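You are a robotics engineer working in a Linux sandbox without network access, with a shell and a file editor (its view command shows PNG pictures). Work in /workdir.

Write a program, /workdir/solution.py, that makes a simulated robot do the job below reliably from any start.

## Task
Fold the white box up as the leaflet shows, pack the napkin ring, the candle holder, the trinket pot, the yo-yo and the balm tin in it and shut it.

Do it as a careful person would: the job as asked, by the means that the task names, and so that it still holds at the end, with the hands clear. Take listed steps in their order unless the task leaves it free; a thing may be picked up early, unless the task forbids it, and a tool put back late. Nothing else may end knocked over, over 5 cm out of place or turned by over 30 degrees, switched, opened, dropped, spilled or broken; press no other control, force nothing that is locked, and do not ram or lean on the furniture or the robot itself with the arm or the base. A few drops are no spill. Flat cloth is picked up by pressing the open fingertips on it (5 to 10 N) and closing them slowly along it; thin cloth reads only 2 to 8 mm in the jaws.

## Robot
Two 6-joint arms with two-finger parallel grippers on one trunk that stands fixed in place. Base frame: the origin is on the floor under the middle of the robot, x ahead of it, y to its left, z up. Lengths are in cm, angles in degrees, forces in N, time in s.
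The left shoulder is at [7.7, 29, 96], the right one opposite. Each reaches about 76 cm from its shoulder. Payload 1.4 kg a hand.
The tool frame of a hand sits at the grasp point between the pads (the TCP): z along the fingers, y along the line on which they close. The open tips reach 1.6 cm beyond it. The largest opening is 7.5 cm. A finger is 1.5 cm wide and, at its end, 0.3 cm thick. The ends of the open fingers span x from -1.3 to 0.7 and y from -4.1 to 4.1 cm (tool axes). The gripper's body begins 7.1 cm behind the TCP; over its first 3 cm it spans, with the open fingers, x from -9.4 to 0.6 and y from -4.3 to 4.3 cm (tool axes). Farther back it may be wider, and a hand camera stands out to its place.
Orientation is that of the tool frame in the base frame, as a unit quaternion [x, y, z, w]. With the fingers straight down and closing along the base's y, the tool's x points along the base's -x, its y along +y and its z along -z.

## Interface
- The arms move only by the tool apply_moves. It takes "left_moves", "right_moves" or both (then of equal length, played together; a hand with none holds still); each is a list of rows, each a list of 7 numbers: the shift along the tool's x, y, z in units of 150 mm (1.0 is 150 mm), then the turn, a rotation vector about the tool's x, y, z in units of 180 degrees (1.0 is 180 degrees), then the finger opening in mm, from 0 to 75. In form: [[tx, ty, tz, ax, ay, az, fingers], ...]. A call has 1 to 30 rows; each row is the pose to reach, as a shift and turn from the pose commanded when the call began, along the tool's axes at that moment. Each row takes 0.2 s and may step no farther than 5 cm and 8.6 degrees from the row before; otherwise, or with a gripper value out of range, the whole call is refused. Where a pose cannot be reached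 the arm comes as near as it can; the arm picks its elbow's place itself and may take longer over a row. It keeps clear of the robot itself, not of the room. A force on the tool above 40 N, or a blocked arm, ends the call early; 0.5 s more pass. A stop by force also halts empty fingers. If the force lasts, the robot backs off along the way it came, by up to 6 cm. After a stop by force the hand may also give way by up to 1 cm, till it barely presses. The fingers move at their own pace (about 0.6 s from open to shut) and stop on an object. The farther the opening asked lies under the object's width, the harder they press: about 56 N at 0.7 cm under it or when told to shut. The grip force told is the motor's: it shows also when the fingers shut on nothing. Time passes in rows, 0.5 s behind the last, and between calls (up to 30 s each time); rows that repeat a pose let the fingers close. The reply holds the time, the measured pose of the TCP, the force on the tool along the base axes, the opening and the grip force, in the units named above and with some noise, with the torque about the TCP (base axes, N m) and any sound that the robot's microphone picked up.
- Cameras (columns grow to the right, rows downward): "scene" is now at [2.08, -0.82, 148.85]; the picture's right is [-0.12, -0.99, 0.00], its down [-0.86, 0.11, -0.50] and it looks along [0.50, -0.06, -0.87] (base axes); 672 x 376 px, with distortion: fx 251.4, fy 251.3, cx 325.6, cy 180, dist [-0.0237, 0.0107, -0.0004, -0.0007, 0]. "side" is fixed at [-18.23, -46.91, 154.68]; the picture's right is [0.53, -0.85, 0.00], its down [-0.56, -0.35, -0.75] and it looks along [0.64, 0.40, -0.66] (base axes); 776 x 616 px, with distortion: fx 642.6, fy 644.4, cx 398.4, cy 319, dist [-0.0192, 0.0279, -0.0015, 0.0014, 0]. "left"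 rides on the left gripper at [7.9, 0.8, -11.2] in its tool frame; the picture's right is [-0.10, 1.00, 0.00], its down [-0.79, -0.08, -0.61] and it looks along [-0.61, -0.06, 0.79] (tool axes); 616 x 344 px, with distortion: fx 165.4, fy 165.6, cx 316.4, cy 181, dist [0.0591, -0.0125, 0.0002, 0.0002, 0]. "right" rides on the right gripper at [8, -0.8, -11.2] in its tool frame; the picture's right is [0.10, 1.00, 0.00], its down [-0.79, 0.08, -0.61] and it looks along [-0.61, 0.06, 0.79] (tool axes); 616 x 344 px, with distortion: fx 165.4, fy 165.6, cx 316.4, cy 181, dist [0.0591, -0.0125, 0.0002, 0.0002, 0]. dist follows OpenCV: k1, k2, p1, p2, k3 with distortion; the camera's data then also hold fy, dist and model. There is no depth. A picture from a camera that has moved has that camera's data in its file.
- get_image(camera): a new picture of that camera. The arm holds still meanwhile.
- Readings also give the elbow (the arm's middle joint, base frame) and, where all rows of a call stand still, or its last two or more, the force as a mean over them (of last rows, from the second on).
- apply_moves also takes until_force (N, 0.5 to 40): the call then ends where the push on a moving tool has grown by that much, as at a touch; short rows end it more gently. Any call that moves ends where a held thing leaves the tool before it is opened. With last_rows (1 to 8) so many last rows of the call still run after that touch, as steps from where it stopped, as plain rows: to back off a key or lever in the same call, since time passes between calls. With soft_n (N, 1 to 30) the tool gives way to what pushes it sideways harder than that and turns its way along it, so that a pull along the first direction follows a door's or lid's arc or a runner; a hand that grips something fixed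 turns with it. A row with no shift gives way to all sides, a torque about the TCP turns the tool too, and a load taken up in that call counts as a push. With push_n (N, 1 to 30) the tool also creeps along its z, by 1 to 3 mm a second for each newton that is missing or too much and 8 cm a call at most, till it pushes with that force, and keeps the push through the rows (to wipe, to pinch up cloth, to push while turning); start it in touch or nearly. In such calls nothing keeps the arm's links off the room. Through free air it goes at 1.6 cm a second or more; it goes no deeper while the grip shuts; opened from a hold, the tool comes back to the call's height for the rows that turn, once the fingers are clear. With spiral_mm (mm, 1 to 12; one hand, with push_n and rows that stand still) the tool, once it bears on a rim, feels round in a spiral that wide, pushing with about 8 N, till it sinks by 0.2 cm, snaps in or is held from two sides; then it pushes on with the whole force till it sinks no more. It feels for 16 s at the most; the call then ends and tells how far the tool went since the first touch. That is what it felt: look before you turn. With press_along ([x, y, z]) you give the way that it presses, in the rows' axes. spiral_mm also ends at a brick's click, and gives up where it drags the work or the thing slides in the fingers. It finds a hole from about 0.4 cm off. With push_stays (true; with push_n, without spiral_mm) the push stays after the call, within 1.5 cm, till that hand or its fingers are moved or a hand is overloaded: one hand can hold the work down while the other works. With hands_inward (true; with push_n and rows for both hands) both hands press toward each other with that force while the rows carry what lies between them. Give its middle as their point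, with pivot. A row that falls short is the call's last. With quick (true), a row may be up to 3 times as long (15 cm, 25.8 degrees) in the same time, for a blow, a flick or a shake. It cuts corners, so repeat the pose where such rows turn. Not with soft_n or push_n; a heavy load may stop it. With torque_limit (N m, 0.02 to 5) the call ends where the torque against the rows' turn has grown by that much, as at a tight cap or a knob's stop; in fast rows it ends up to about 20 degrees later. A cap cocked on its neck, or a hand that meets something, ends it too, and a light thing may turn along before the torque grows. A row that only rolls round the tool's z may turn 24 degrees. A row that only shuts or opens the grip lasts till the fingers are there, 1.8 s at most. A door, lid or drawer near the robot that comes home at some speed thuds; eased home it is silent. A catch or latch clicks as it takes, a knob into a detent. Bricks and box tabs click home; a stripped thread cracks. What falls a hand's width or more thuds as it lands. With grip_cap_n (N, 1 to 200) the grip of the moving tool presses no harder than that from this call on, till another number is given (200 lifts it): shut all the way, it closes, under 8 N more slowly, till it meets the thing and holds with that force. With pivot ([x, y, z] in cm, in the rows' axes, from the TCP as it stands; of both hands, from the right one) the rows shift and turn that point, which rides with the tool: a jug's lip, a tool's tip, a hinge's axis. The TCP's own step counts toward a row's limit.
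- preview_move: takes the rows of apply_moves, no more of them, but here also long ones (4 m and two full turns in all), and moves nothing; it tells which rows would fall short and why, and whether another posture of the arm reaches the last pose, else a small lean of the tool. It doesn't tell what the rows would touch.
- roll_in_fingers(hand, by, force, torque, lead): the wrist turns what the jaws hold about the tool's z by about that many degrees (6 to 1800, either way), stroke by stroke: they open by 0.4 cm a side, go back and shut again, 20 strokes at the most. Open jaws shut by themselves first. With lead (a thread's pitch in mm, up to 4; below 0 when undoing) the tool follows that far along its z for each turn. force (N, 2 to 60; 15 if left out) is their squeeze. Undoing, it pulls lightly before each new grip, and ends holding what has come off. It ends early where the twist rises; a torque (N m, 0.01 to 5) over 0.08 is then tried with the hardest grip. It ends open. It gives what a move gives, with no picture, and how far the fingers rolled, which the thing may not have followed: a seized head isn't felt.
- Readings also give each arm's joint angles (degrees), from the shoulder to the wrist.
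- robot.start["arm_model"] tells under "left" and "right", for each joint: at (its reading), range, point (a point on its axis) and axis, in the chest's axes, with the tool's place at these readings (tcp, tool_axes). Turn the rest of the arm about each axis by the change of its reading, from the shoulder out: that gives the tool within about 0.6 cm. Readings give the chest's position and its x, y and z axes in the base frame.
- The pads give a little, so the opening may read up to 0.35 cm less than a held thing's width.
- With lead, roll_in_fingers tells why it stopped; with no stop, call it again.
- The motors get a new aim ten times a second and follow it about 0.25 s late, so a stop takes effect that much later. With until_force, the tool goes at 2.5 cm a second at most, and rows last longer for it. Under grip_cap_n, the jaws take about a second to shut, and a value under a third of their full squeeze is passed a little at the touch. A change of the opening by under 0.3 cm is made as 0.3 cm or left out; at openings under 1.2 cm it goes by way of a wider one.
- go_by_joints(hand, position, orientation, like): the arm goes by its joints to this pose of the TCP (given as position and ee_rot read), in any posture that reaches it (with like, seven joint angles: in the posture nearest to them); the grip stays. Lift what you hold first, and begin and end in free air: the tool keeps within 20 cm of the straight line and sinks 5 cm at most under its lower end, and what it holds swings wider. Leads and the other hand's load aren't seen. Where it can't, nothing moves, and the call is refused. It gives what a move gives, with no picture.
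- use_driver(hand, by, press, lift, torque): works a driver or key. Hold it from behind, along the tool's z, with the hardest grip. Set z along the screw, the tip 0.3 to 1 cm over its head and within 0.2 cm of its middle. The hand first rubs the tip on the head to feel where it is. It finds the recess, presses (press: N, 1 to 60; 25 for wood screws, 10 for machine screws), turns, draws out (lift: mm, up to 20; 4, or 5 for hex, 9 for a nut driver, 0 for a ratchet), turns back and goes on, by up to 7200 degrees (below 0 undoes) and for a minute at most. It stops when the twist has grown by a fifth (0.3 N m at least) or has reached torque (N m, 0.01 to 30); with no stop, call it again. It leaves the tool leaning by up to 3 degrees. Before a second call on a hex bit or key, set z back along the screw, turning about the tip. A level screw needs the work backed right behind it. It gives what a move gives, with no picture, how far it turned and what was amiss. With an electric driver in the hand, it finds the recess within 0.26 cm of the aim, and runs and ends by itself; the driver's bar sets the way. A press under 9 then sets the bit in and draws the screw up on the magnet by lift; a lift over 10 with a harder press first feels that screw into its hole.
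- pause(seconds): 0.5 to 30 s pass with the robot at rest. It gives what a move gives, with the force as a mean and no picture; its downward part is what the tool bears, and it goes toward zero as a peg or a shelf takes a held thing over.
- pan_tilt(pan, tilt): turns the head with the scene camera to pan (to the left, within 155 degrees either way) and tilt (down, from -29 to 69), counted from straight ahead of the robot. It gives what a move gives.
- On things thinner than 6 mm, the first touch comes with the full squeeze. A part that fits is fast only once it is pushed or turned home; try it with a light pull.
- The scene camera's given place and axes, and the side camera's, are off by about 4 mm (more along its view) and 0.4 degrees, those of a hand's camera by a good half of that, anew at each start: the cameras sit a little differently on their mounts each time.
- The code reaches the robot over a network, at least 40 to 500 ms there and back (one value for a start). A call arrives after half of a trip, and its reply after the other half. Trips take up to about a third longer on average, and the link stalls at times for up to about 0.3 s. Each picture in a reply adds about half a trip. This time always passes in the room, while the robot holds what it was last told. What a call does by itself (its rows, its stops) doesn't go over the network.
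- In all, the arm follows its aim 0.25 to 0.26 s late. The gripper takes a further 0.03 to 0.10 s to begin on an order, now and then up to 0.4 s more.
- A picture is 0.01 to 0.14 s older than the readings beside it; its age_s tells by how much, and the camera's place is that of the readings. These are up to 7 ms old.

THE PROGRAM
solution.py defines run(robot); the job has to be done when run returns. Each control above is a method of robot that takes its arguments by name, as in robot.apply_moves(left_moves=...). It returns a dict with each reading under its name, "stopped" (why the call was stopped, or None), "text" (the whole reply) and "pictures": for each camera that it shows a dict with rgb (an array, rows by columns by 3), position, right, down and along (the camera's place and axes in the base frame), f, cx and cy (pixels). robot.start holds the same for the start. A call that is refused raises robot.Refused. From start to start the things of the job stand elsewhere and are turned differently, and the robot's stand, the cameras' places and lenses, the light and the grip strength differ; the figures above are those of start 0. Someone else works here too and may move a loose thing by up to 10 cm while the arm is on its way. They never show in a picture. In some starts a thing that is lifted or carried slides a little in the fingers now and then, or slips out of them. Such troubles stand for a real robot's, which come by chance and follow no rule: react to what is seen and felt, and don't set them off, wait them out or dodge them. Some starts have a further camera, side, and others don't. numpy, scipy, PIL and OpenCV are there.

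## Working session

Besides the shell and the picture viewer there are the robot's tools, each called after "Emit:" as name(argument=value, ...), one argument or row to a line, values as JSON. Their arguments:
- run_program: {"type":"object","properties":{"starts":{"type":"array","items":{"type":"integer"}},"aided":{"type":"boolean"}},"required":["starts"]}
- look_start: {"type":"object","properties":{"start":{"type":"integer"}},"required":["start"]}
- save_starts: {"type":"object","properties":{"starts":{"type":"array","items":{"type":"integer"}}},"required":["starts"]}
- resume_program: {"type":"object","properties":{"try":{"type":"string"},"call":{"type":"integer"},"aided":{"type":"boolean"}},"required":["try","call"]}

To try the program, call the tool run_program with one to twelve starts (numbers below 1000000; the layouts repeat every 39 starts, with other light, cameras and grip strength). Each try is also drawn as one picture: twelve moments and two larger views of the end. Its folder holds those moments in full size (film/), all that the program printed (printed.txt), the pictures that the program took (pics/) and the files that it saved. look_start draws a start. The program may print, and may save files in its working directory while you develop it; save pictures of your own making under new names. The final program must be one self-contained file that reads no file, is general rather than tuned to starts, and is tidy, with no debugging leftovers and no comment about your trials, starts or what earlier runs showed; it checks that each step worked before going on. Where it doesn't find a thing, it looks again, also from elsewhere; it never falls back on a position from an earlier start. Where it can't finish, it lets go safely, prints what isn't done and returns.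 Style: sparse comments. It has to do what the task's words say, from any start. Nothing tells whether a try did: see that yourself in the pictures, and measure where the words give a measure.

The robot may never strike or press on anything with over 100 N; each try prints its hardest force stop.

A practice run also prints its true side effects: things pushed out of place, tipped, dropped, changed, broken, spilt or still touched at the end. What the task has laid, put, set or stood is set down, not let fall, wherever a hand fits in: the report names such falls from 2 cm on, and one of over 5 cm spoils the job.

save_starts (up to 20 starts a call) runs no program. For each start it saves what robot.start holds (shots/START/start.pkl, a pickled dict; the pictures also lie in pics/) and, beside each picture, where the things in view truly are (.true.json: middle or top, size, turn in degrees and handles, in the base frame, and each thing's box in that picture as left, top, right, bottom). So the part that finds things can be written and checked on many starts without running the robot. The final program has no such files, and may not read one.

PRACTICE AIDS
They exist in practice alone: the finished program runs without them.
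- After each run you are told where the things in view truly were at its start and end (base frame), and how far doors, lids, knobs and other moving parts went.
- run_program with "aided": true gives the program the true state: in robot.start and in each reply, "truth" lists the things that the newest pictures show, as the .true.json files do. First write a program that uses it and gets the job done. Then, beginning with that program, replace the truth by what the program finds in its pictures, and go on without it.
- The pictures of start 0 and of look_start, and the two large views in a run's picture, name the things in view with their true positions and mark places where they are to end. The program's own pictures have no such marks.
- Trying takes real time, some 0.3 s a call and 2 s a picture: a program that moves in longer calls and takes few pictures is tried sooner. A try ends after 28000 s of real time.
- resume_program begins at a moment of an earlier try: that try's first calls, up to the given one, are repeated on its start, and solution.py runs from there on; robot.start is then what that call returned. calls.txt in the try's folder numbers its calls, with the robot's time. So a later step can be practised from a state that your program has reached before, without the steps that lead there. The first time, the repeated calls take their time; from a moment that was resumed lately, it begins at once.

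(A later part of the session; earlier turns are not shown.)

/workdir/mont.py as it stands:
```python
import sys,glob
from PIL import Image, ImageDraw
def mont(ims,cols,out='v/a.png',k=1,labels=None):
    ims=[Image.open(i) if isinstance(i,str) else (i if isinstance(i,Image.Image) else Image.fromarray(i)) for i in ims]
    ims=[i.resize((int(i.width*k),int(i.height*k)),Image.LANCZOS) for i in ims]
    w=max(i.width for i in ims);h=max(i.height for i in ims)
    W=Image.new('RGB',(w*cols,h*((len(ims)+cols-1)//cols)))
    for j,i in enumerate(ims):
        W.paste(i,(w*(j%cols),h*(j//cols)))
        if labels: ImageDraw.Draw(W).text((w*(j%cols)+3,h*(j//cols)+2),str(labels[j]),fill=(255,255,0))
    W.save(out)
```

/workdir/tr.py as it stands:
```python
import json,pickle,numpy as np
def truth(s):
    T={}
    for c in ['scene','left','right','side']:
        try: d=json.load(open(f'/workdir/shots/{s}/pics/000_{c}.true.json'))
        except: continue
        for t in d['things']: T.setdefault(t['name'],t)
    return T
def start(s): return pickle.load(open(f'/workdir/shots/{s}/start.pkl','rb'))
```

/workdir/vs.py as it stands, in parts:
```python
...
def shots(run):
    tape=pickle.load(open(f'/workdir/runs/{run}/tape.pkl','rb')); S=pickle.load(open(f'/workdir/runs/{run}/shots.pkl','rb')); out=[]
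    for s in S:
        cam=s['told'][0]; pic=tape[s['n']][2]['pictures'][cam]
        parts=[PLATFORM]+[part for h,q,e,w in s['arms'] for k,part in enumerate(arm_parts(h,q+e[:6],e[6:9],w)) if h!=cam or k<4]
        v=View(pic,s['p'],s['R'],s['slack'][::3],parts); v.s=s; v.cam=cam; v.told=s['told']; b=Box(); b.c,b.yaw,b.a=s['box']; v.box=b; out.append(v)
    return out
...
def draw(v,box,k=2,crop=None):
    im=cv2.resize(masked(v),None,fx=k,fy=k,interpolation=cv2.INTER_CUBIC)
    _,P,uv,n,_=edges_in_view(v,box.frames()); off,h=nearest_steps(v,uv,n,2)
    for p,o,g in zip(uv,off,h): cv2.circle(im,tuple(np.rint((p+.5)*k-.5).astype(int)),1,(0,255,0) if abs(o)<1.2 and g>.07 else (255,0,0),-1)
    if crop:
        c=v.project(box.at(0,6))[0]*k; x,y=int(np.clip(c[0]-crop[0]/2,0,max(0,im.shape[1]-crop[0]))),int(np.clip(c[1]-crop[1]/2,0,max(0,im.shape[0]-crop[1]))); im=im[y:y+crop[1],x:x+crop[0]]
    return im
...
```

```bash
cd /workdir && cat sec.sh; for s in 44 3; do echo "--- $s"; awk '/== lift/{f=1} f' runs/066_start$s/log.txt | cut -c1-190 | head -75; done
```

```text
#!/bin/bash
# sec.sh run from [to]  print a section of a log
awk -v a="$2" -v b="${3:-ZZZZ}" '$0~a{p=1} p&&$0~b&&!($0~a){exit} p' runs/$1/log.txt | grep -v '^  File\|^    [a-zA-Z~^]\|     scan' | cut -c1-${W:-200}
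--- 44
== lift #670 t=1245 real=1201
     scan flap 52 support 20
   #672 look l 0.78/96 moved 0.39 [38.73  0.06] -1.1 err [-1.07  0.56] 0.9 | flap 53 (53.1)
     pinched flap 52.0 | l [-0.08 29.18  1.99] e[-0.08 -0.08 -0.06] F[-2.9, -1.2, 0.3] w0.24 13.2 
     lifted back -0.0 lid 0.0 flap 49.8 | l [ 0.34 15.81 19.77] e[0.34 0.05 0.12] F[-1.9, 4.5, -1.6] w0.24 13.4 
== raise #679 t=1265 real=1223
     up back 90.5 lid 9.1 | l [-0.24  7.18  9.46] e[-0.24 -0.11  0.02] F[4.2, 2.4, -2.0] w0.0 39.8 | r [0.1  0.66 2.53] e[-0.13 -0.01 -0.44] F[-3.0, -1.3, 13.2] w0.0 39.4 
== over #684 t=1280 real=1236
     (85, 25, 60, 6.6) back 90.5 lid 12.5 | l [-0.24  8.58  6.88] e[-0.24  0.04 -0.09] F[4.2, 3.5, -2.6] w6.6 0.0 | r [-0.06 -8.23  4.14] e[-0.06  0.07 -0.06] F[-1.4, -2.2, 1.3] w0.0 40.1 
     (90, 42, 56, 6.6) back 90.5 lid 39.9 | l [-0.27  6.72  6.21] e[-0.27  0.03 -0.03] F[1.9, 2.7, -1.1] w6.6 0.1 | r [-0.06 -8.23  4.14] e[-0.06  0.07 -0.06] F[-1.4, -2.2, 1.0] w0.0 39.5 
     (90, 55, 47, 6) back 90.5 lid 54.0 | l [-0.08  6.02  6.01] e[-0.08 -0.11  0.02] F[1.8, 2.4, -1.9] w6.0 0.1 | r [-0.06 -8.24  4.12] e[-0.06  0.06 -0.08] F[-0.6, -0.8, 0.8] w0.0 40.0 
     scan lid 58 support 27
     scan flap 56 support 37
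   #696 look s r 0.91/132 moved 0.61 [38.97 -0.19] -2.1 err [-0.93  0.31] -0.1 | lid 58 (57.9) | flap 54 (51.4)
== tuck #696 t=1303 real=1259
     e32 f54 back 90.5 lid 59.1 flap 51.4 | l [-0.21  6.08  5.97] e[-0.21  0.08 -0.08] F[-5.9, 1.4, 2.8] w5.6 0.3 | r [-0.07 -6.22 13.44] e[-0.07 -0.01  0.02] F[0.9, -0.3, 2.2] w3.0 0.0 
     e32 f75 back 90.4 lid 59.7 flap 66.9 | l [-0.24  5.95  5.99] e[-0.24 -0.05 -0.06] F[-1.7, 1.4, 1.9] w5.56 0.1 | r [-0.19 -5.69 12.66] e[-0.19  0.07  0.04] F[-0.2, -2.8, 3.2] w3.0 0.3 
     e32 f95 back 89.5 lid 61.5 flap 88.9 | l [-0.28  5.86  6.01] e[-0.28 -0.14 -0.05] F[2.3, 2.6, 1.6] w5.6 0.1 | r [-0.21 -5.03 11.91] e[-0.21  0.06 -0.15] F[-1.6, -3.6, 2.4] w3.0 0.8 
     e32 f112 back 89.4 lid 61.2 flap 108.0 | l [-0.28  5.83  6.04] e[-0.28 -0.16 -0.01] F[-4.2, 4.9, 1.8] w5.6 0.3 | r [-0.28 -4.41 11.49] e[-0.28 -0.01 -0.3 ] F[-2.5, -5.6, 2.8] w3.0 1.0 
     e22 f110 back 89.4 lid 63.5 flap 120.8 | l [-0.17  5.11  6.32] e[-0.17 -0.76  0.48] F[-1.8, 3.6, 0.0] w5.6 0.5 | r [-0.28 -4.8   9.85] e[-0.28  0.38  0.31] F[0.0, -2.2, 4.5] w3.04 1.9 
     e17 f107 back 90.1 lid 67.9 flap 121.8 | l [-0.14  4.93  6.02] e[-0.14 -0.85  0.37] F[-1.2, 3.6, 1.1] w5.6 0.6 | r [-0.25 -5.07  8.67] e[-0.25  0.46  0.35] F[-1.9, -0.7, 4.0] w3.04 1.2 
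     e14 f104 back 89.9 lid 71.2 flap 120.6 | l [-0.12  4.9   5.89] e[-0.12 -0.84  0.36] F[-5.2, 3.1, 0.2] w5.6 1.0 | r [-0.27 -5.27  8.03] e[-0.27  0.46  0.46] F[0.3, -0.7, 3.4] w3.04 2.0 
     e12 f102 back 90.0 lid 73.4 flap 119.1 | l [-0.15  4.82  5.8 ] e[-0.15 -0.89  0.35] F[-1.3, 3.0, 2.3] w5.6 0.4 | r [-0.27 -5.41  7.54] e[-0.27  0.44  0.46] F[-0.3, -1.1, 2.9] w3.04 1.4 
     let go back 86.4 lid 80.1 flap 92.6 | l [-0.05  5.58  5.3 ] e[-0.05 -0.13 -0.15] F[-0.7, -0.2, 3.1] w5.6 0.5 | r [ 0.04 -7.64  7.86] e[0.04 0.04 0.13] F[2.7, 0.2, -2.0] w3.0 0.0 
     down back 87.6 lid 90.7 flap 88.8 | l [-0.07  5.41  4.79] e[-0.07 -0.2  -0.17] F[-3.6, 2.8, 3.1] w5.2 0.5 | r [  0.1  -11.01  11.09] e[ 0.1  -0.01  0.09] F[2.9, 0.2, -1.8] w0.0 40.0 
== press #708 t=1332 real=1285
     pressed back 87.6 lid 92.6 flap 87.1 | l [-0.05  5.49  4.7 ] e[-0.05 -0.11 -0.26] F[-2.8, 1.4, 0.7] w5.2 0.3 | r [-0.13 -5.38  5.32] e[-0.13 -0.08  0.02] F[-0.7, -0.3, 2.3] w0.0 40.4 
     lid (0, 0) 0.63 243 0 0
     lid (16, 2) 0.71 242 16 2
     lid (40, 8) 0.65 242 40 8
     lid (55, 20) 0.66 242 55 20
     lid (65, 35) 0.86 250 85 35
     lid (78, 45) 0.82 240 86 45
     lid (90, 58) 0.77 216 87 62
     lid (90, 70) 0.77 196 86 69
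     lid (90, 81) 0.82 197 87 81
     lid (90, 90) 0.89 164 87 90
   lid 84.89803359641115 34.99887784433353 87.6 92.8
  FAILED Failed('the lid does not stay shut')
     lid (0, 0) 0.63 245 0 0
     lid (16, 2) 0.71 244 16 2
     lid (40, 8) 0.65 244 40 8
     lid (55, 20) 0.66 244 55 20
     lid (65, 35) 0.87 248 85 35
     lid (78, 45) 0.82 236 87 45
     lid (90, 58) 0.77 213 88 62
     lid (90, 70) 0.74 183 87 70
     lid (90, 81) 0.82 187 87 80
     lid (90, 90) 0.91 164 87 90
   lid 85.42179004470312 34.998846693600264 87.6 92.8
== raise #726 t=1371 real=1310
     up back 87.6 lid 92.8 | l [-0.18  6.97  9.61] e[-0.18 -0.32  0.17] F[-0.5, 0.0, -1.1] w0.0 37.6 | r [  0.16 -14.92   8.97] e[ 0.11  0.13 -0.03] F[-1.1, 0.5, 1.0] w0.0 39.8 
== over #731 t=1386 real=1316
     (85, 25, 60, 6.6) back 87.6 lid 92.8 | l [-0.19  8.4   6.93] e[-0.19 -0.15 -0.04] F[4.1, 0.7, -3.7] w6.6 0.1 | r [-0.18 -8.14  4.25] e[-0.18  0.16  0.05] F[-0.6, -0.9, -1.2] w0.0 40.0 
     (90, 42, 56, 6.6) back 87.6 lid 92.8 | l [0.15 6.51 6.22] e[ 0.15 -0.18 -0.01] F[-0.4, -0.3, -2.8] w6.6 0.1 | r [-0.17 -8.14  4.26] e[-0.17  0.16  0.06] F[-0.9, -0.2, -0.7] w0.0 40.0 
     (90, 55, 47, 6) back 87.6 lid 92.8 | l [-0.04  6.09  5.83] e[-0.04 -0.04 -0.16] F[1.4, -0.1, -3.1] w6.0 0.1 | r [-0.17 -8.13  4.26] e[-0.17  0.17  0.06] F[0.9, -0.6, -1.5] w0.0 40.5 
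     scan lid 86 support 21
     scan flap 70 support 17
   #741 look s r 0.97/169 moved 0.41 [39.01 -0.76] -3.6 err [-0.79  0.34] -0.6 | lid 86 (92.6) | flap 70 (87.2)
== tuck #741 t=1406 real=1328
  FAILED Failed('the lid does not come over')
     lid (0, 0) 0.63 247 0 0
     lid (16, 2) 0.64 246 16 2
     lid (40, 8) 0.66 246 40 8
     lid (55, 20) 0.66 246 55 20
     lid (65, 35) 0.87 250 85 35
     lid (78, 45) 0.89 243 86 45
     lid (90, 58) 0.79 224 87 58
     lid (90, 70) 0.76 188 86 72
     lid (90, 81) 0.84 185 87 81
     lid (90, 90) 0.87 150 87 86
   lid 86.40793773494806 44.757438928667895 87.6 92.6
== raise #752 t=1430 real=1339
     up back 87.6 lid 92.6 | l [-0.33  7.05  9.45] e[-0.33 -0.24  0.01] F[0.6, 0.6, -2.6] w0.0 35.8 | r [ -0.1  -14.98   9.01] e[ 0.18 -0.01  0.01] F[-1.1, 0.6, 1.0] w0.0 40.3 
== over #757 t=1445 real=1345
--- 3
== lift #588 t=930 real=1041
     scan flap 50 support 19
   #590 look l 0.87/115 moved 0.31 [38.22 -0.32] 0.7 err [-0.48  0.48] 0.7 | flap 51 (51.1)
     pinched flap 50.5 | l [-0.13 29.41  1.75] e[-0.13  0.09 -0.25] F[-4.0, -0.9, 2.9] w0.28 7.3 
     lifted back -0.0 lid 0.0 flap 46.1 | l [ 0.24 15.88 19.75] e[0.24 0.04 0.07] F[-2.5, 4.4, -1.7] w0.28 7.6 
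== raise #597 t=948 real=1062
     up back 90.5 lid 13.6 | l [-0.23  7.26  9.31] e[-0.23 -0.03 -0.13] F[1.9, 3.4, -1.1] w0.0 44.5 | r [0.4  0.78 2.6 ] e[-0.07  0.22 -0.37] F[-1.5, -1.7, 14.5] w0.0 44.6 
== over #602 t=961 real=1074
     (85, 25, 60, 6.6) back 90.5 lid 16.5 | l [-0.14  8.6   6.93] e[-0.14  0.06 -0.04] F[3.1, 3.6, -2.4] w6.58 0.1 | r [ 0.17 -8.13  4.34] e[0.17 0.17 0.14] F[-0.7, -2.0, -0.3] w0.0 44.7 
     (90, 42, 56, 6.6) back 90.5 lid 43.6 | l [0.08 6.71 6.21] e[ 0.08  0.02 -0.03] F[-2.4, 2.5, 0.8] w6.58 0.1 | r [ 0.18 -8.13  4.34] e[0.18 0.17 0.14] F[-0.8, -1.9, 0.0] w0.0 44.2 
     (90, 55, 47, 6) back 90.5 lid 56.9 | l [0.04 6.17 5.88] e[ 0.04  0.04 -0.12] F[-0.9, 3.0, -0.8] w5.99 0.0 | r [ 0.19 -8.13  4.35] e[0.19 0.17 0.15] F[-0.5, -1.8, -1.3] w0.0 44.4 
     scan lid 54 support 11
     scan flap 34 support 17
   #614 look s r 0.93/131 moved 0.60 [38.55 -0.47] -0.3 err [-0.15  0.33] -0.3 | lid 53 (59.9) | flap 32 (49.0)
== tuck #614 t=982 real=1097
     e37 f32 back 90.5 lid 61.0 flap 49.0 | l [-0.19  6.18  5.85] e[-0.19  0.19 -0.21] F[-5.1, 0.9, 2.4] w5.6 0.3 | r [-0.1  -5.49 15.8 ] e[-0.1  -0.01 -0.01] F[0.0, 0.6, 0.9] w3.0 0.0 
     e37 f75 back 90.1 lid 60.2 flap 51.2 | l [-0.21  5.89  6.01] e[-0.21 -0.1  -0.04] F[-0.7, 1.4, 1.4] w5.6 0.1 | r [-0.19 -4.92 13.91] e[-0.19  0.15 -0.14] F[1.3, -2.3, 3.7] w3.0 0.1 
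     e37 f95 back 85.7 lid 66.4 flap 72.6 | l [-0.25  6.07  5.93] e[-0.25  0.07 -0.13] F[2.3, 5.1, 3.9] w5.6 1.4 | r [-0.23 -4.54 13.16] e[-0.23 -0.08 -0.26] F[-0.4, -6.2, 5.4] w3.02 0.3 
     e37 f112 back 84.5 lid 69.7 flap 92.8 | l [-0.28  6.14  5.85] e[-0.28  0.14 -0.2 ] F[3.1, 7.6, 2.9] w5.6 1.3 | r [-0.3  -4.19 12.64] e[-0.3  -0.39 -0.44] F[-3.2, -12.2, 5.8] w3.02 1.2 
     e22 f110 back 86.1 lid 70.9 flap 110.7 | l [-0.28  5.8   5.82] e[-0.28 -0.07 -0.02] F[-3.8, 4.3, 0.8] w5.6 1.8 | r [-0.27 -4.98  9.42] e[-0.27  0.2  -0.12] F[-4.1, -2.0, 1.8] w3.02 0.6 
     e17 f107 back 89.0 lid 71.0 flap 120.0 | l [-0.22  5.29  5.76] e[-0.22 -0.49  0.12] F[-5.9, 4.2, 1.4] w5.6 1.2 | r [-0.3  -5.15  8.5 ] e[-0.3   0.37  0.18] F[-0.5, -1.4, 3.4] w3.02 1.7 
     e14 f104 back 89.6 lid 72.9 flap 121.2 | l [-0.22  5.22  5.63] e[-0.22 -0.51  0.1 ] F[-0.8, 4.1, 0.7] w5.32 1.6 | r [-0.29 -5.35  7.91] e[-0.29  0.38  0.34] F[-0.2, -0.6, 1.4] w3.02 1.8
     e12 f102 back 89.8 lid 74.6 flap 121.2 | l [-0.19  5.15  5.58] e[-0.19 -0.55  0.13] F[-5.7, 5.5, -0.2] w5.32 1.2 | r [-0.32 -5.37  7.5 ] e[-0.32  0.48  0.43] F[-2.0, -2.1, 3.4] w3.02 2.
     let go back 86.7 lid 80.9 flap 92.9 | l [-0.06  5.71  5.17] e[-0.06 -0.   -0.28] F[-2.3, 1.3, 3.3] w5.32 0.3 | r [-0.12 -7.62  7.92] e[-0.12  0.06  0.18] F[3.9, 0.5, -2.4] w3.0 0.1 
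     down back 88.5 lid 89.8 flap 89.8 | l [-0.07  5.47  4.74] e[-0.07 -0.14 -0.22] F[-1.5, 1.4, 3.2] w5.32 0.2 | r [  0.07 -10.87  11.06] e[0.07 0.13 0.06] F[1.8, 0.6, -3.8] w0.0 44.3 
== press #626 t=1008 real=1123
     pressed back 88.5 lid 92.7 flap 87.2 | l [-0.02  5.67  4.58] e[-0.02  0.06 -0.38] F[3.5, -0.2, 2.9] w5.32 0.2 | r [ 0.09 -5.27  5.27] e[ 0.09  0.03 -0.03] F[-0.3, 0.3, 2.5] w0.0 44.5 
     lid (0, 0) 0.62 251 0 0
     lid (16, 2) 0.71 250 16 2
     lid (40, 8) 0.66 250 40 8
     lid (55, 20) 0.67 250 55 20
     lid (65, 35) 0.72 233 65 35
     lid (78, 45) 0.79 222 88 44
     lid (90, 58) 0.78 204 90 59
     lid (90, 70) 0.76 174 89 68
     lid (90, 81) 0.8 176 89 78
     lid (90, 90) 0.95 173 89 90
   lid 89.0745179873187 89.99943716594456 88.5 92.8
END real 1138 cpu 33
```

```bash
cd /workdir && cat src/30_see.py && cat vs.py
```

```text
# ---------------------------------------------------------------- seeing

def cuboid(*spans):
    return np.stack(np.meshgrid(*spans), -1).reshape(-1, 3)


def tube(a, b, r):
    d = unit(np.subtract(b, a))
    u = unit(np.cross(d, [.3, .5, .8]))
    turn = np.linspace(0, 2 * np.pi, 10, endpoint=False)[:, None]
    ring = r * (u * np.cos(turn) + np.cross(d, u) * np.sin(turn))
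    return np.concatenate([ring + p for p in np.linspace(a, b, 6)])


FINGER = np.array([[x, y, 1.6 - h] for h in (0, .7, 1.4, 2.2, 3.2, 4.4, 5.7, 7.1, 8.7)
                   for x in np.linspace(.75, max(-9.2, -.7 - 1.2 * h), 2 + int(h)) for y in (0, min(2.8, .35 + .345 * h))])
PLATFORM = cuboid(np.linspace(-10, 15.3, 6), np.linspace(-42, 42, 12), (83.5, 89))


def arm_parts(hand, q, shift, width):
    """Convex lumps that together cover an arm."""
    p, R, joints, axes = chain(hand, q)
    side = SIDE[hand]
    finger = FINGER + Y * width / 2
    tool = [finger, finger * [1, -1, 1], cuboid(np.linspace(-9.4, .8, 6), (-4.6, 0, 4.6), (-10.5, -7.1)),
            tube((-4.4, 0, -10), (-4.4, 0, -21), 3.6),
            cuboid((6.6, 10.2), (.8 * side - 1.8, .8 * side + 1.8), (-13.8, -10.2)),
            tube((-1, 0, -15), (8, .8 * side, -12.5), 1)]
    elbow = joints[2]
    bend = elbow + rot(Z, -side * q[0]) @ rot(Y, q[1] + q[2] - 90) @ [2, 0, 6]
    links = [tube(joints[1] - Z * 6, elbow, 3.8), tube(elbow * 1.4 - bend * .4, bend * 1.4 - elbow * .4, 4.8),
             tube(bend, joints[3], 3.6), tube(joints[3], joints[4], 3.6), tube(joints[4], joints[4] + side * axes[4] * 9, 3.3)]
    return [part @ R.T + p + shift for part in tool] + [part + shift for part in links]


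class View:
    """A picture, its camera's pose and what the robot itself hides in it."""

    def __init__(self, picture, p, R, slack, parts=()):
        self.rgb = picture['rgb'].astype(np.float32)
        self.p, self.R, self.slack = p, R, np.repeat(slack, 3)
        self.f = np.array([picture['f'], picture.get('fy', picture['f'])])
        self.centre = np.array([picture['cx'], picture['cy']])
        self.dist = np.array(picture.get('dist', np.zeros(5)), float)
        red, green, blue = np.moveaxis(cv2.blur(self.rgb, (5, 5)), 2, 0) + 1
        brown = (red > 1.35 * blue) & (red > 1.12 * green) & (red < 1.8 * green) & (red > 50)
        self.wood = np.median(self.rgb[brown], 0) if brown.sum() > 500 else np.array([130., 90, 62])
        # zero on wood, lit or shaded, and about one on lit card
        pale = self.rgb[..., 2] / self.wood[2] - self.rgb[..., 0] / self.wood[0]
        self.pale = cv2.GaussianBlur(pale, (0, 0), .7) / 1.4
        red, green, blue = np.moveaxis(np.log((self.rgb + 4) / (self.wood + 4)), 2, 0)
        self.tint = cv2.GaussianBlur(np.dstack([red - green, blue - green, green]).astype(np.float32), (0, 0), .6)
        self.hidden = np.zeros(pale.shape, np.uint8)
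        for part in parts:
            uv, ok = self.project(part)
            if ok.sum() > 2:
                cv2.fillConvexPoly(self.hidden, cv2.convexHull(uv[ok].astype(np.int32)), 1)
        self.hidden = cv2.dilate(self.hidden, np.ones((7, 7), np.uint8))
        self.hidden[:2] = self.hidden[-2:] = self.hidden[:, :2] = self.hidden[:, -2:] = 1

    def project(self, P):
        Q = (P - self.p) @ self.R
        xy = Q[..., :2] / np.maximum(Q[..., 2:], 1e-3)
        r = np.sum(xy ** 2, -1, keepdims=True)
        ok = (Q[..., 2] > 1) & (r[..., 0] < 12)
        k1, k2, p1, p2, k3 = self.dist
        r = np.minimum(r, 4.5)
        t = np.array([p2, p1])
        bent = xy * (1 + k1 * r + k2 * r ** 2 + k3 * r ** 3 + 2 * (xy @ t)[..., None]) + t * r
        return np.clip(bent * self.f + self.centre, -2000, 2000), ok

    def shows(self, P):
        uv, ok = self.project(P)
        h, w = self.hidden.shape
        i = np.clip(np.rint(uv), 0, [w - 1, h - 1]).astype(int)
        return uv, ok & (self.hidden[i[..., 1], i[..., 0]] == 0)

    def sample(self, uv, image=None):
        image = self.pale if image is None else image
        return map_coordinates(image, [uv[..., 1], uv[..., 0]], order=1, mode='nearest')

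    def nudge(self, step):
        self.p = self.p + step[:3]
        self.R = turned(step[3:]) @ self.R

    def tints(self, P):
        """Redness, blueness and brightness beside the table's at these points, and which of them the picture shows."""
        uv, ok = self.shows(P)
        return np.stack([self.sample(uv, plane) for plane in np.moveaxis(self.tint, 2, 0)], -1), ok


def likeness(tints, tint, spread):
    return np.exp(-np.sum(((tints - tint) / spread) ** 2, -1) / 2)


def build_outline():
    """Points along all panel edges: panel, place, direction, and whether it is a crease."""
    rows, walls = [], np.zeros((len(PANELS), 10, 3))
    for k, (name, (parent, at, axis, poly)) in enumerate(PANELS.items()):
        poly = np.array(poly)
        hull = ConvexHull(poly).equations
        walls[k, :len(hull)] = hull
        for a, b in zip(poly, np.roll(poly, -1, 0)):
            length = np.linalg.norm(b - a)
            along = (b - a) / length
            for t in np.arange(.3, length - .25, .45):
                p = a + along * t
                on = lambda at, axis: abs((p - at) @ [axis[1], -axis[0]]) < .01
                crease = parent is not None and on(at, axis)
                if crease or not any(v[0] == name and on(v[1], v[2]) for v in PANELS.values()):
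                    rows.append([k, *p, 0, *along, 0, crease])
    rows = np.array(rows)
    return rows[:, 0].astype(int), rows[:, 1:4], rows[:, 4:7], rows[:, 7] > 0, walls


EDGE_PANEL, EDGE_AT, EDGE_ALONG, EDGE_CREASE, PANEL_WALLS = build_outline()


def lineage(name):
    return [] if name == 'floor' else [name] + lineage(PANELS[name][0])


MOVED_BY = np.array([[hinge in lineage(name) for hinge in NAMES] for name in NAMES])


def moved_by(hinges):
    return MOVED_BY[:, [NAMES.index(name) for name in hinges]].any(1)


def card_along(origin, P, Rs, ts):
    """How far along the rays through P each panel is met, with P at 1."""
    o = np.einsum('kij,ki->kj', Rs, origin - ts)
    d = np.einsum('kij,ni->nkj', Rs, P - origin)
    t = -o[:, 2] / np.where(abs(d[..., 2]) < 1e-9, 1e-9, d[..., 2])
    xy = o[:, :2] + t[..., None] * d[..., :2]
    within = (np.einsum('nkj,kej->nke', xy, PANEL_WALLS[..., :2]) + PANEL_WALLS[..., 2]).max(2) <= 1e-6
    return np.where(within & (t > 0), t, np.inf)


def edges_in_view(view, frames, only=None, masked=True):
    """Where the picture should step down from card: panel, point, pixel, outward normal, and whether to the table."""
    Rs, ts = (np.array([frames[n][i] for n in NAMES]) for i in (0, 1))
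    pick = np.ones(len(EDGE_PANEL), bool) if only is None else only[EDGE_PANEL]
    k, crease = EDGE_PANEL[pick], EDGE_CREASE[pick]
    mid = np.einsum('nij,nj->ni', Rs[k], EDGE_AT[pick]) + ts[k]
    along = np.einsum('nij,nj->ni', Rs[k], EDGE_ALONG[pick])
    ray = mid - view.p
    depth = np.linalg.norm(ray, axis=1, keepdims=True)
    face = -Rs[k, :, 2] * np.sign(np.sum(Rs[k, :, 2] * ray, 1, keepdims=True))
    outward = np.cross(along, Rs[k, :, 2])
    across = np.cross(ray, along)
    across *= np.sign(np.sum(across * outward, 1, keepdims=True)) / (np.linalg.norm(across, axis=1, keepdims=True) + 1e-9)
    pixel = depth / view.f[0]
    P = mid + CARD / 2 * np.where(crease[:, None], across, face)
    inner = card_along(view.p, mid - across * pixel * 1.2, Rs, ts)
    outer = card_along(view.p, mid + across * (pixel * 2 + .15), Rs, ts).min(1)
    outer[crease] = np.minimum(outer[crease], card_along(view.p, (mid + across * .3)[crease], Rs, ts).min(1))
    own = inner[np.arange(len(k)), k]
    bare = np.isinf(outer) & np.isfinite(own) & (inner.min(1) > np.where(np.isfinite(own), own, 0) - .35 / depth[:, 0])
    # against other card only a cut edge shows, as a dark strip
    strip = ~crease & (-np.sum(outward * ray, 1) > .5 * depth[:, 0]) & np.isfinite(outer) & (outer > 1 + 1 / depth[:, 0])
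    strip &= np.where(k[:, None] == np.arange(len(NAMES)), np.inf, inner).min(1) > 1 - .1 / depth[:, 0]
    k, P, along, across, bare = (np.r_[a[bare | strip & np.isfinite(own)], b[strip]] for a, b in (
        (k, k), (P, mid - CARD / 2 * face), (along, along), (across, -across), (bare, bare)))
    uv, ok = view.shows(P) if masked else view.project(P)
    n = (view.project(P + .05 * along)[0] - uv)[:, ::-1] * [1, -1]
    n *= np.sign(np.sum(n * (view.project(P + .05 * across)[0] - uv), 1, keepdims=True))
    n /= np.linalg.norm(n, axis=1, keepdims=True) + 1e-9
    return k[ok], P[ok], uv[ok], n[ok], bare[ok]


def nearest_steps(view, uv, n, reach):
    """Offset along each normal to the best step down, and its height."""
    s = np.arange(-reach - 2, reach + 2.01, .5)
    line = view.sample(uv[:, None] + s[:, None] * n[:, None])
    step, s = line[:, :-4] - line[:, 4:], s[2:-2]
    peak = (step[:, 1:-1] >= step[:, :-2]) & (step[:, 1:-1] > step[:, 2:])
    merit = np.where(peak, np.minimum(step[:, 1:-1], .35) * np.exp(-(s[1:-1] / reach) ** 2), 0)
    i, j = np.arange(len(uv)), merit.argmax(1) + 1
    a, b, c = step[i, j - 1], step[i, j], step[i, j + 1]
    return s[j] + .25 * np.clip((a - c) / np.minimum(a - 2 * b + c, -1e-6), -1, 1), b * (merit.max(1, initial=0) > 0)


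def fit(views, box, play, reaches, only=None):
    """Move box, creases and cameras till the edges lie on the pictures.

    play: how unsure x, y, yaw and each crease are. Returns the share and count of
    matched edge points, and the information matrix.
    """
    sure = np.concatenate([play] + [v.slack for v in views]) ** -2.
    total = np.zeros(len(sure))
    for reach in reaches:
        frames = box.frames()
        axes = np.array([frames[n][0] @ PANELS[n][2] for n in NAMES[1:]])
        pivots = np.array([box.on(n, *PANELS[n][1]) for n in NAMES[1:]])
        H, g, matched, expected = np.diag(sure), -sure * total, 0, 1
        for i, view in enumerate(views):
            k, P, uv, n, bare = edges_in_view(view, frames, only)
            off, height = nearest_steps(view, uv, n, reach)
            D = np.stack([np.sum((view.project(P + .01 * e)[0] - uv) * n, 1) for e in (X, Y, Z)], 1) * 100
            J = np.zeros((len(P), len(sure)))
            J[:, :2], J[:, 2] = D[:, :2], np.radians(np.cross(P - box.c, D)[:, 2])
            J[:, 3:17] = np.radians(np.sum(np.cross(P[:, None] - pivots, D[:, None]) * axes, 2)) * MOVED_BY[k, 1:]
            J[:, 17 + 6 * i:23 + 6 * i] = -np.c_[D, np.radians(np.cross(P - view.p, D))]
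            w = np.clip((height - .05) / .25, 0, 1) / (1 + (off / max(.5, reach / 3)) ** 2) / max(1, reach / 3) ** 2
            H, g = H + J.T * w @ J, g + J.T @ (w * off)
            found = (abs(off) < 1.2) & (height > .07)
            matched, expected = matched + found.sum(), expected + np.sum(found | bare)
        step = np.linalg.solve(H, g)
        total += step
        box.c, box.yaw = box.c + [*step[:2], 0], box.yaw + step[2]
        for name, d in zip(NAMES[1:], step[3:17]):
            box.a[name] += d
        for view, d in zip(views, step[17:].reshape(-1, 6)):
            view.nudge(d)
    return matched / expected, matched, H


def scan(views, box, name, low, high, only):
    """The crease angle that the pictures support best, and that support."""
    angles = np.arange(low, high + 1, 2.)
    support = np.zeros(len(angles))
    for i, a in enumerate(angles):
        frames = box.frames(**{name: a})
        for view in views:
            uv, n = edges_in_view(view, frames, only)[2:4]
            step = view.sample(uv - n) - view.sample(uv + n)
            support[i] += np.sum(np.clip(step / .2, -.3, 1) - .2)
    return angles[support.argmax()], support.max()


def search(view, box, centres, yaws, gap=3):
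    """Try the box in many places of one picture and leave it in the best."""
    soft = np.clip(cv2.GaussianBlur(view.pale, (0, 0), gap / 3) / .35, 0, 1)
    best = -np.inf, box.c, box.yaw
    for box.yaw in yaws:
        _, P, _, n, _ = edges_in_view(view, box.frames(), masked=False)
        P, n = P[::len(P) // 80 + 1], n[::len(P) // 80 + 1] * gap
        uv, ok = view.shows(P + (centres - box.c)[:, None])
        score = np.mean((view.sample(uv - n, soft) - view.sample(uv + n, soft) - .15) * ok, 1)
        best = max(best, (score.max(), centres[score.argmax()], box.yaw), key=lambda b: b[0])
    score, box.c, box.yaw = best
    return score


def places(x, y, half_x, half_y, step):
    return cuboid(np.arange(x - half_x, x + half_x + .01, step), np.arange(y - half_y, y + half_y + .01, step), [TABLE])


def straighten(view, box):
    """The view from a camera of unknown error, turned till the box fits; also what fit returns."""
    soft = np.clip(cv2.GaussianBlur(view.pale, (0, 0), 2.5) / .35, 0, 1)
    turns = cuboid(np.arange(-12, 12.1, 1.5), np.arange(-12, 12.1, 1.5), np.arange(-9, 10, 3)) @ view.R.T
    _, P, uv, n, _ = edges_in_view(view, box.frames(), masked=False)
    pick = np.flatnonzero((abs(uv - view.centre) < view.centre + 40).all(1))[::3]
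    pivot = view.p + view.R[:, 1] * 8
    uv, ok = view.shows((P[pick] - pivot) @ turned(turns) + pivot)
    score = np.sum((view.sample(uv - 5 * n[pick], soft) - view.sample(uv + 5 * n[pick], soft) - .15) * ok, 1) / (ok.sum(1) + 20)
    best = None
    for turn in [np.zeros(3), *turns[np.argsort(-score)[:24:2]]]:
        trial = copy.copy(view)
        trial.slack = np.repeat([1.5, 4.], 3)
        trial.nudge(np.r_[(turned(turn) - np.eye(3)) @ (view.p - pivot), turn])
        result = trial, *fit([trial], copy.deepcopy(box), np.r_[.01, .01, .01, np.full(14, .2)], [14, 11, 9, 6, 4, 3, 2, 2])
        if best is None or result[1] > best[1]:
            best = result
        if best[1] > .88:
            break
    return best


# dev: load src modules, rebuild views from a run
import glob,pickle,sys
for f in sorted(glob.glob('/workdir/src/[0-7]*.py')): exec(compile(open(f).read(),f,'exec'))
import tr
from mont import *
np.set_printoptions(precision=2,suppress=True,linewidth=170)
def log(*a): print(*a)
def shots(run):
    tape=pickle.load(open(f'/workdir/runs/{run}/tape.pkl','rb')); S=pickle.load(open(f'/workdir/runs/{run}/shots.pkl','rb')); out=[]
    for s in S:
        cam=s['told'][0]; pic=tape[s['n']][2]['pictures'][cam]
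        parts=[PLATFORM]+[part for h,q,e,w in s['arms'] for k,part in enumerate(arm_parts(h,q+e[:6],e[6:9],w)) if h!=cam or k<4]
        v=View(pic,s['p'],s['R'],s['slack'][::3],parts); v.s=s; v.cam=cam; v.told=s['told']; b=Box(); b.c,b.yaw,b.a=s['box']; v.box=b; out.append(v)
    return out
def masked(v):
    im=v.rgb.copy(); im[v.hidden>0]=im[v.hidden>0]*.6+[0,0,70]; return im.clip(0,255).astype(np.uint8)
def draw(v,box,k=2,crop=None):
    im=cv2.resize(masked(v),None,fx=k,fy=k,interpolation=cv2.INTER_CUBIC)
    _,P,uv,n,_=edges_in_view(v,box.frames()); off,h=nearest_steps(v,uv,n,2)
    for p,o,g in zip(uv,off,h): cv2.circle(im,tuple(np.rint((p+.5)*k-.5).astype(int)),1,(0,255,0) if abs(o)<1.2 and g>.07 else (255,0,0),-1)
    if crop:
        c=v.project(box.at(0,6))[0]*k; x,y=int(np.clip(c[0]-crop[0]/2,0,max(0,im.shape[1]-crop[0]))),int(np.clip(c[1]-crop[1]/2,0,max(0,im.shape[0]-crop[1]))); im=im[y:y+crop[1],x:x+crop[0]]
    return im
def startview(s,cam='scene'):
    S=tr.start(s); pic=S['pictures'].get(cam)
    if pic is None: return None
    q={h:ik(h,np.array(S[h+'_position']),Rot.from_quat(S[h+'_ee_rot']).as_matrix()) for h in SIDE}
    u,_,w=np.linalg.svd(np.array([pic[k] for k in ('right','down','along')]).T)
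    return View(pic,np.array(pic['position']),u@w,(.3,.3),[PLATFORM]+[p for h in q for k,p in enumerate(arm_parts(h,q[h],0,7.5)) if h!=cam or k<4])
IT={'napkin ring':(2.3,2.0),'candle holder':(2.7,2.1),'trinket pot':(2.2,2.2),'yo-yo':(2.5,2.2),'balm tin':(2.4,1.9)}
```

```bash
cd /workdir && ls runs/066_start44/ runs/066_start44/pics | tail -22 && cat src/35_room.py && sed -n 1,200p src/10_kin.py | tail -45
```

```text
795_right.json
795_right.png
810_scene.json
810_scene.png
811_right.json
811_right.png
820_scene.json
820_scene.png
821_right.json
821_right.png
836_scene.json
836_scene.png
837_right.json
837_right.png
846_scene.json
846_scene.png
847_right.json
847_right.png
862_scene.json
862_scene.png
863_right.json
863_right.png
# name: radius, height, radius of the clearest rim, and rings of a tint (from, to, tint, spread);
# a second ring's brightness counts from the first one's
THINGS = {
    'balm tin': (2.4, 1.9, 2.4, [(.8, 2., (-.06, -.56, .45), (.08, .28, .5))]),
    'yo-yo': (2.5, 2.1, 2.45, [(.8, 2., (.72, .02, -.52), (.2, .12, .45))]),
    'candle holder': (2.7, 2.1, 1.85, [(.5, 1.4, (-.23, .21, .7), (.07, .07, .45)), (2.15, 2.5, (-.05, -.06, -.45), (.08, .1, .35))]),
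    'napkin ring': (2.3, 2., 2.3, [(1.7, 2.05, (-.17, .12, .45), (.07, .07, .45)), (.3, 1., (-.1, .08, -.85), (.18, .15, .4))]),
    'trinket pot': (2.2, 2.2, 2.2, [(.7, 1.7, (.04, .125, -.42), (.07, .06, .35))])}
LEAFLET_LEAN = .42


def circle(degrees):
    return np.stack([np.cos(np.radians(degrees)), np.sin(np.radians(degrees)), 0 * degrees], -1)


def spot(view, name, feet):
    """Which of these places a thing most likely stands on, and how well it matches."""
    _, height, _, rings = THINGS[name]
    score, level = np.ones(len(feet)), 0
    for low, high, tint, spread in rings:
        ring = (np.linspace(low, high, 3)[:, None, None] * circle(np.arange(0, 360, 30.))).reshape(-1, 3)
        tints, ok = view.tints(feet[:, None] + Z * height + ring)
        like = np.sum(np.sqrt(likeness(tints - level, tint, spread)) * ok, 1) / np.maximum(ok.sum(1), .7 * len(ring))
        score = np.minimum(score, like ** 2)
        level = tints.mean(1, keepdims=True) * Z
    return feet[score.argmax()], score.max()


def pinpoint(view, name, foot):
    """Go by the far half of the top's rim, the only edge that the thing's own side does not blur."""
    _, height, rim, rings = THINGS[name]
    away = foot - view.p
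    arc = circle(np.degrees(np.arctan2(away[1], away[0])) + np.arange(-100, 101, 8.))
    gap = max(.15, 1.1 * np.linalg.norm(away) / view.f[0])
    near = foot + cuboid(np.arange(-1.2, 1.21, .08), np.arange(-1.2, 1.21, .08), [0.])
    (inside, ok), (outside, ok_too) = (view.tints(near[:, None] + Z * height + arc * r) for r in (rim - gap, rim + gap))
    way = unit(np.multiply(rings[0][2], [1, 1, .15]))
    edge = np.sum(np.sqrt(np.clip((inside - outside) @ way, 0, .6)) * ok * ok_too, 1)
    return near[edge.argmax()] if (ok & ok_too).mean() > .6 else foot


class Room:
    """Where there is bare table, and how far the leaflet lets a hand go."""

    def __init__(self, view, box):
        self.xs, self.ys = np.arange(10, 90, .5), np.arange(-55, 60, .5)
        grid = np.stack(np.meshgrid(self.xs, self.ys, [TABLE], indexing='ij'), -1)[:, :, 0]
        tints, ok = view.tints(grid)
        like = likeness(tints, 0, (.1, .1, .9))
        blank = box.distance(grid.reshape(-1, 3)).reshape(like.shape) < 1
        disc = cv2.getStructuringElement(cv2.MORPH_ELLIPSE, (19, 19))
        top = cv2.morphologyEx(((like > .4) & ok | blank).astype(np.uint8), cv2.MORPH_OPEN, np.ones((5, 5), np.uint8))
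        top = cv2.morphologyEx(cv2.morphologyEx(top, cv2.MORPH_CLOSE, disc), cv2.MORPH_OPEN, disc)
        labels = cv2.connectedComponents(top)[1]
        top = labels == labels[self.cell(box.c)]
        self.inland = distance_transform_edt(top) / 2
        beyond = ~top & ok & (self.xs[:, None] > 42)
        self.far = np.where(top.any(0) & beyond.any(0), self.xs[beyond.argmax(0)], 90)
        self.right = self.ys[np.argmax(top.sum(0) > 60)]
        self.far[self.ys < self.right + 4] = 90
        near_top = (distance_transform_edt(~top) < 8) & (self.xs[:, None] < self.far - 1) & (self.ys < 40)
        self.feet = grid[near_top]

    def cell(self, P):
        return tuple(np.clip(np.rint((P[..., k] - axis[0]) * 2).astype(int), 0, len(axis) - 1) for k, axis in enumerate((self.xs, self.ys)))

    def to_leaflet(self, P):
        aside = np.arange(-6, 7)
        ahead = self.far[self.cell(P[:, None] + aside[:, None] * Y)[1]] + (P[:, 2:] - TABLE) * LEAFLET_LEAN - P[:, :1]
        return np.maximum(.9 * ahead, abs(aside)).min()

    def gap(self, parts):
        """The least distance of an arm from leaflet, platform and table; the fingers may touch the table."""
        hand = np.concatenate(parts[:6])
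        platform = np.maximum(0, np.c_[hand[:, 0] - 17.3, abs(hand[:, 1]) - 45.5, abs(hand[:, 2] - 86.5) - 3])
        return min(self.to_leaflet(np.concatenate(parts[:6] + parts[8:])), np.linalg.norm(platform, axis=1).min(),
                   np.concatenate(parts[2:6])[:, 2].min() - TABLE + 1)


    return rot(Z, azimuth) @ rot(Y, -tilt) @ np.diag([-1., 1, -1])


def roll(degrees, tilt=0.):
    """Fingers closing along y, their tips swung toward +y."""
    return rot(X, degrees) @ lean(0, tilt)


def chain(hand, q):
    """The TCP's pose, and each joint's place and axis."""
    s = SIDE[hand]
    A = rot(Z, -s * q[0])
    B, C, D = (A @ rot(Y, a) for a in (q[1], q[1] + q[2] - 90, q[1] + q[2] + q[3] - 90))
    E = D @ rot(Z, s * (q[4] - 90)) @ rot(X, -s * q[5])
    base = np.array([6, 30. * s, 96])
    joints = np.cumsum([base, A[:, 0] * 2, B[:, 2] * 26.4, C @ [24.5, 0, 6], D[:, 0] * 7.4, np.zeros(3)], 0)
    axes = np.array([-s * Z, A[:, 1], A[:, 1], A[:, 1], s * D[:, 2], -s * E[:, 0]])
    return joints[5] + E @ [16.63, 0, -4.4], E @ FLANGE, joints, axes


def fk(hand, q):
    return chain(hand, q)[:2]


def ik(hand, p, R):
    s = SIDE[hand]
    w = p - R @ [4.4, 0, 16.63] - [6, 30 * s, 96]
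    swing = math.atan2(w[1], w[0])
    M = rot(Z, -math.degrees(swing)) @ R @ FLANGE.T
    pitch = math.atan2(-M[2, 0], M[0, 0])
    r, z = math.hypot(w[0], w[1]) - 2 - 7.4 * math.cos(pitch), w[2] + 7.4 * math.sin(pitch)
    span = math.hypot(r, z)
    c = (26.4 ** 2 + span ** 2 - 24.5 ** 2 - 6 ** 2) / (2 * 26.4 * span)
    if abs(c) > 1:
        return None
    upper = math.atan2(r, z) - math.acos(c)
    fore = math.atan2(26.4 * math.cos(upper) - z, r - 26.4 * math.sin(upper)) + math.atan2(6, 24.5)
    yaw, spin = math.asin(np.clip(M[1, 0], -1, 1)), math.atan2(-M[1, 2], M[1, 1])
    return np.degrees([-s * swing, upper, fore - upper, pitch - fore, s * yaw, -s * spin]) + [0, 0, 90, 0, 90, 0]


def slack_in_joints(q):
    return -np.inf if q is None else min((q - LIMITS[:, 0]).min(), (LIMITS[:, 1] - q).min())
```

```bash
cd /workdir && cat mont.py && cat > t3.py <<'E'
from vs import *
ims=[]
for run in ('066_start44','066_start3'):
    V=[v for v in shots(run) if v.s['tag']=='press'][:2]
    for v in V:
        b=copy.deepcopy(v.box); b.a.update(back=87.6,lid=92.8,flap=87)
        if run.endswith('44'): b.a.update(back=85,lid=35)
        ims.append(draw(v,b,3 if v.cam=='scene' else 2,(700,500)))
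im=np.vstack([np.hstack(ims[:2]),np.hstack(ims[2:])]); cv2.imwrite('v/a.png',im[...,::-1])
E
python3 t3.py
```

```text
import sys,glob
from PIL import Image, ImageDraw
def mont(ims,cols,out='v/a.png',k=1,labels=None):
    ims=[Image.open(i) if isinstance(i,str) else (i if isinstance(i,Image.Image) else Image.fromarray(i)) for i in ims]
    ims=[i.resize((int(i.width*k),int(i.height*k)),Image.LANCZOS) for i in ims]
    w=max(i.width for i in ims);h=max(i.height for i in ims)
    W=Image.new('RGB',(w*cols,h*((len(ims)+cols-1)//cols)))
    for j,i in enumerate(ims):
        W.paste(i,(w*(j%cols),h*(j//cols)))
        if labels: ImageDraw.Draw(W).text((w*(j%cols)+3,h*(j//cols)+2),str(labels[j]),fill=(255,255,0))
    W.save(out)
```

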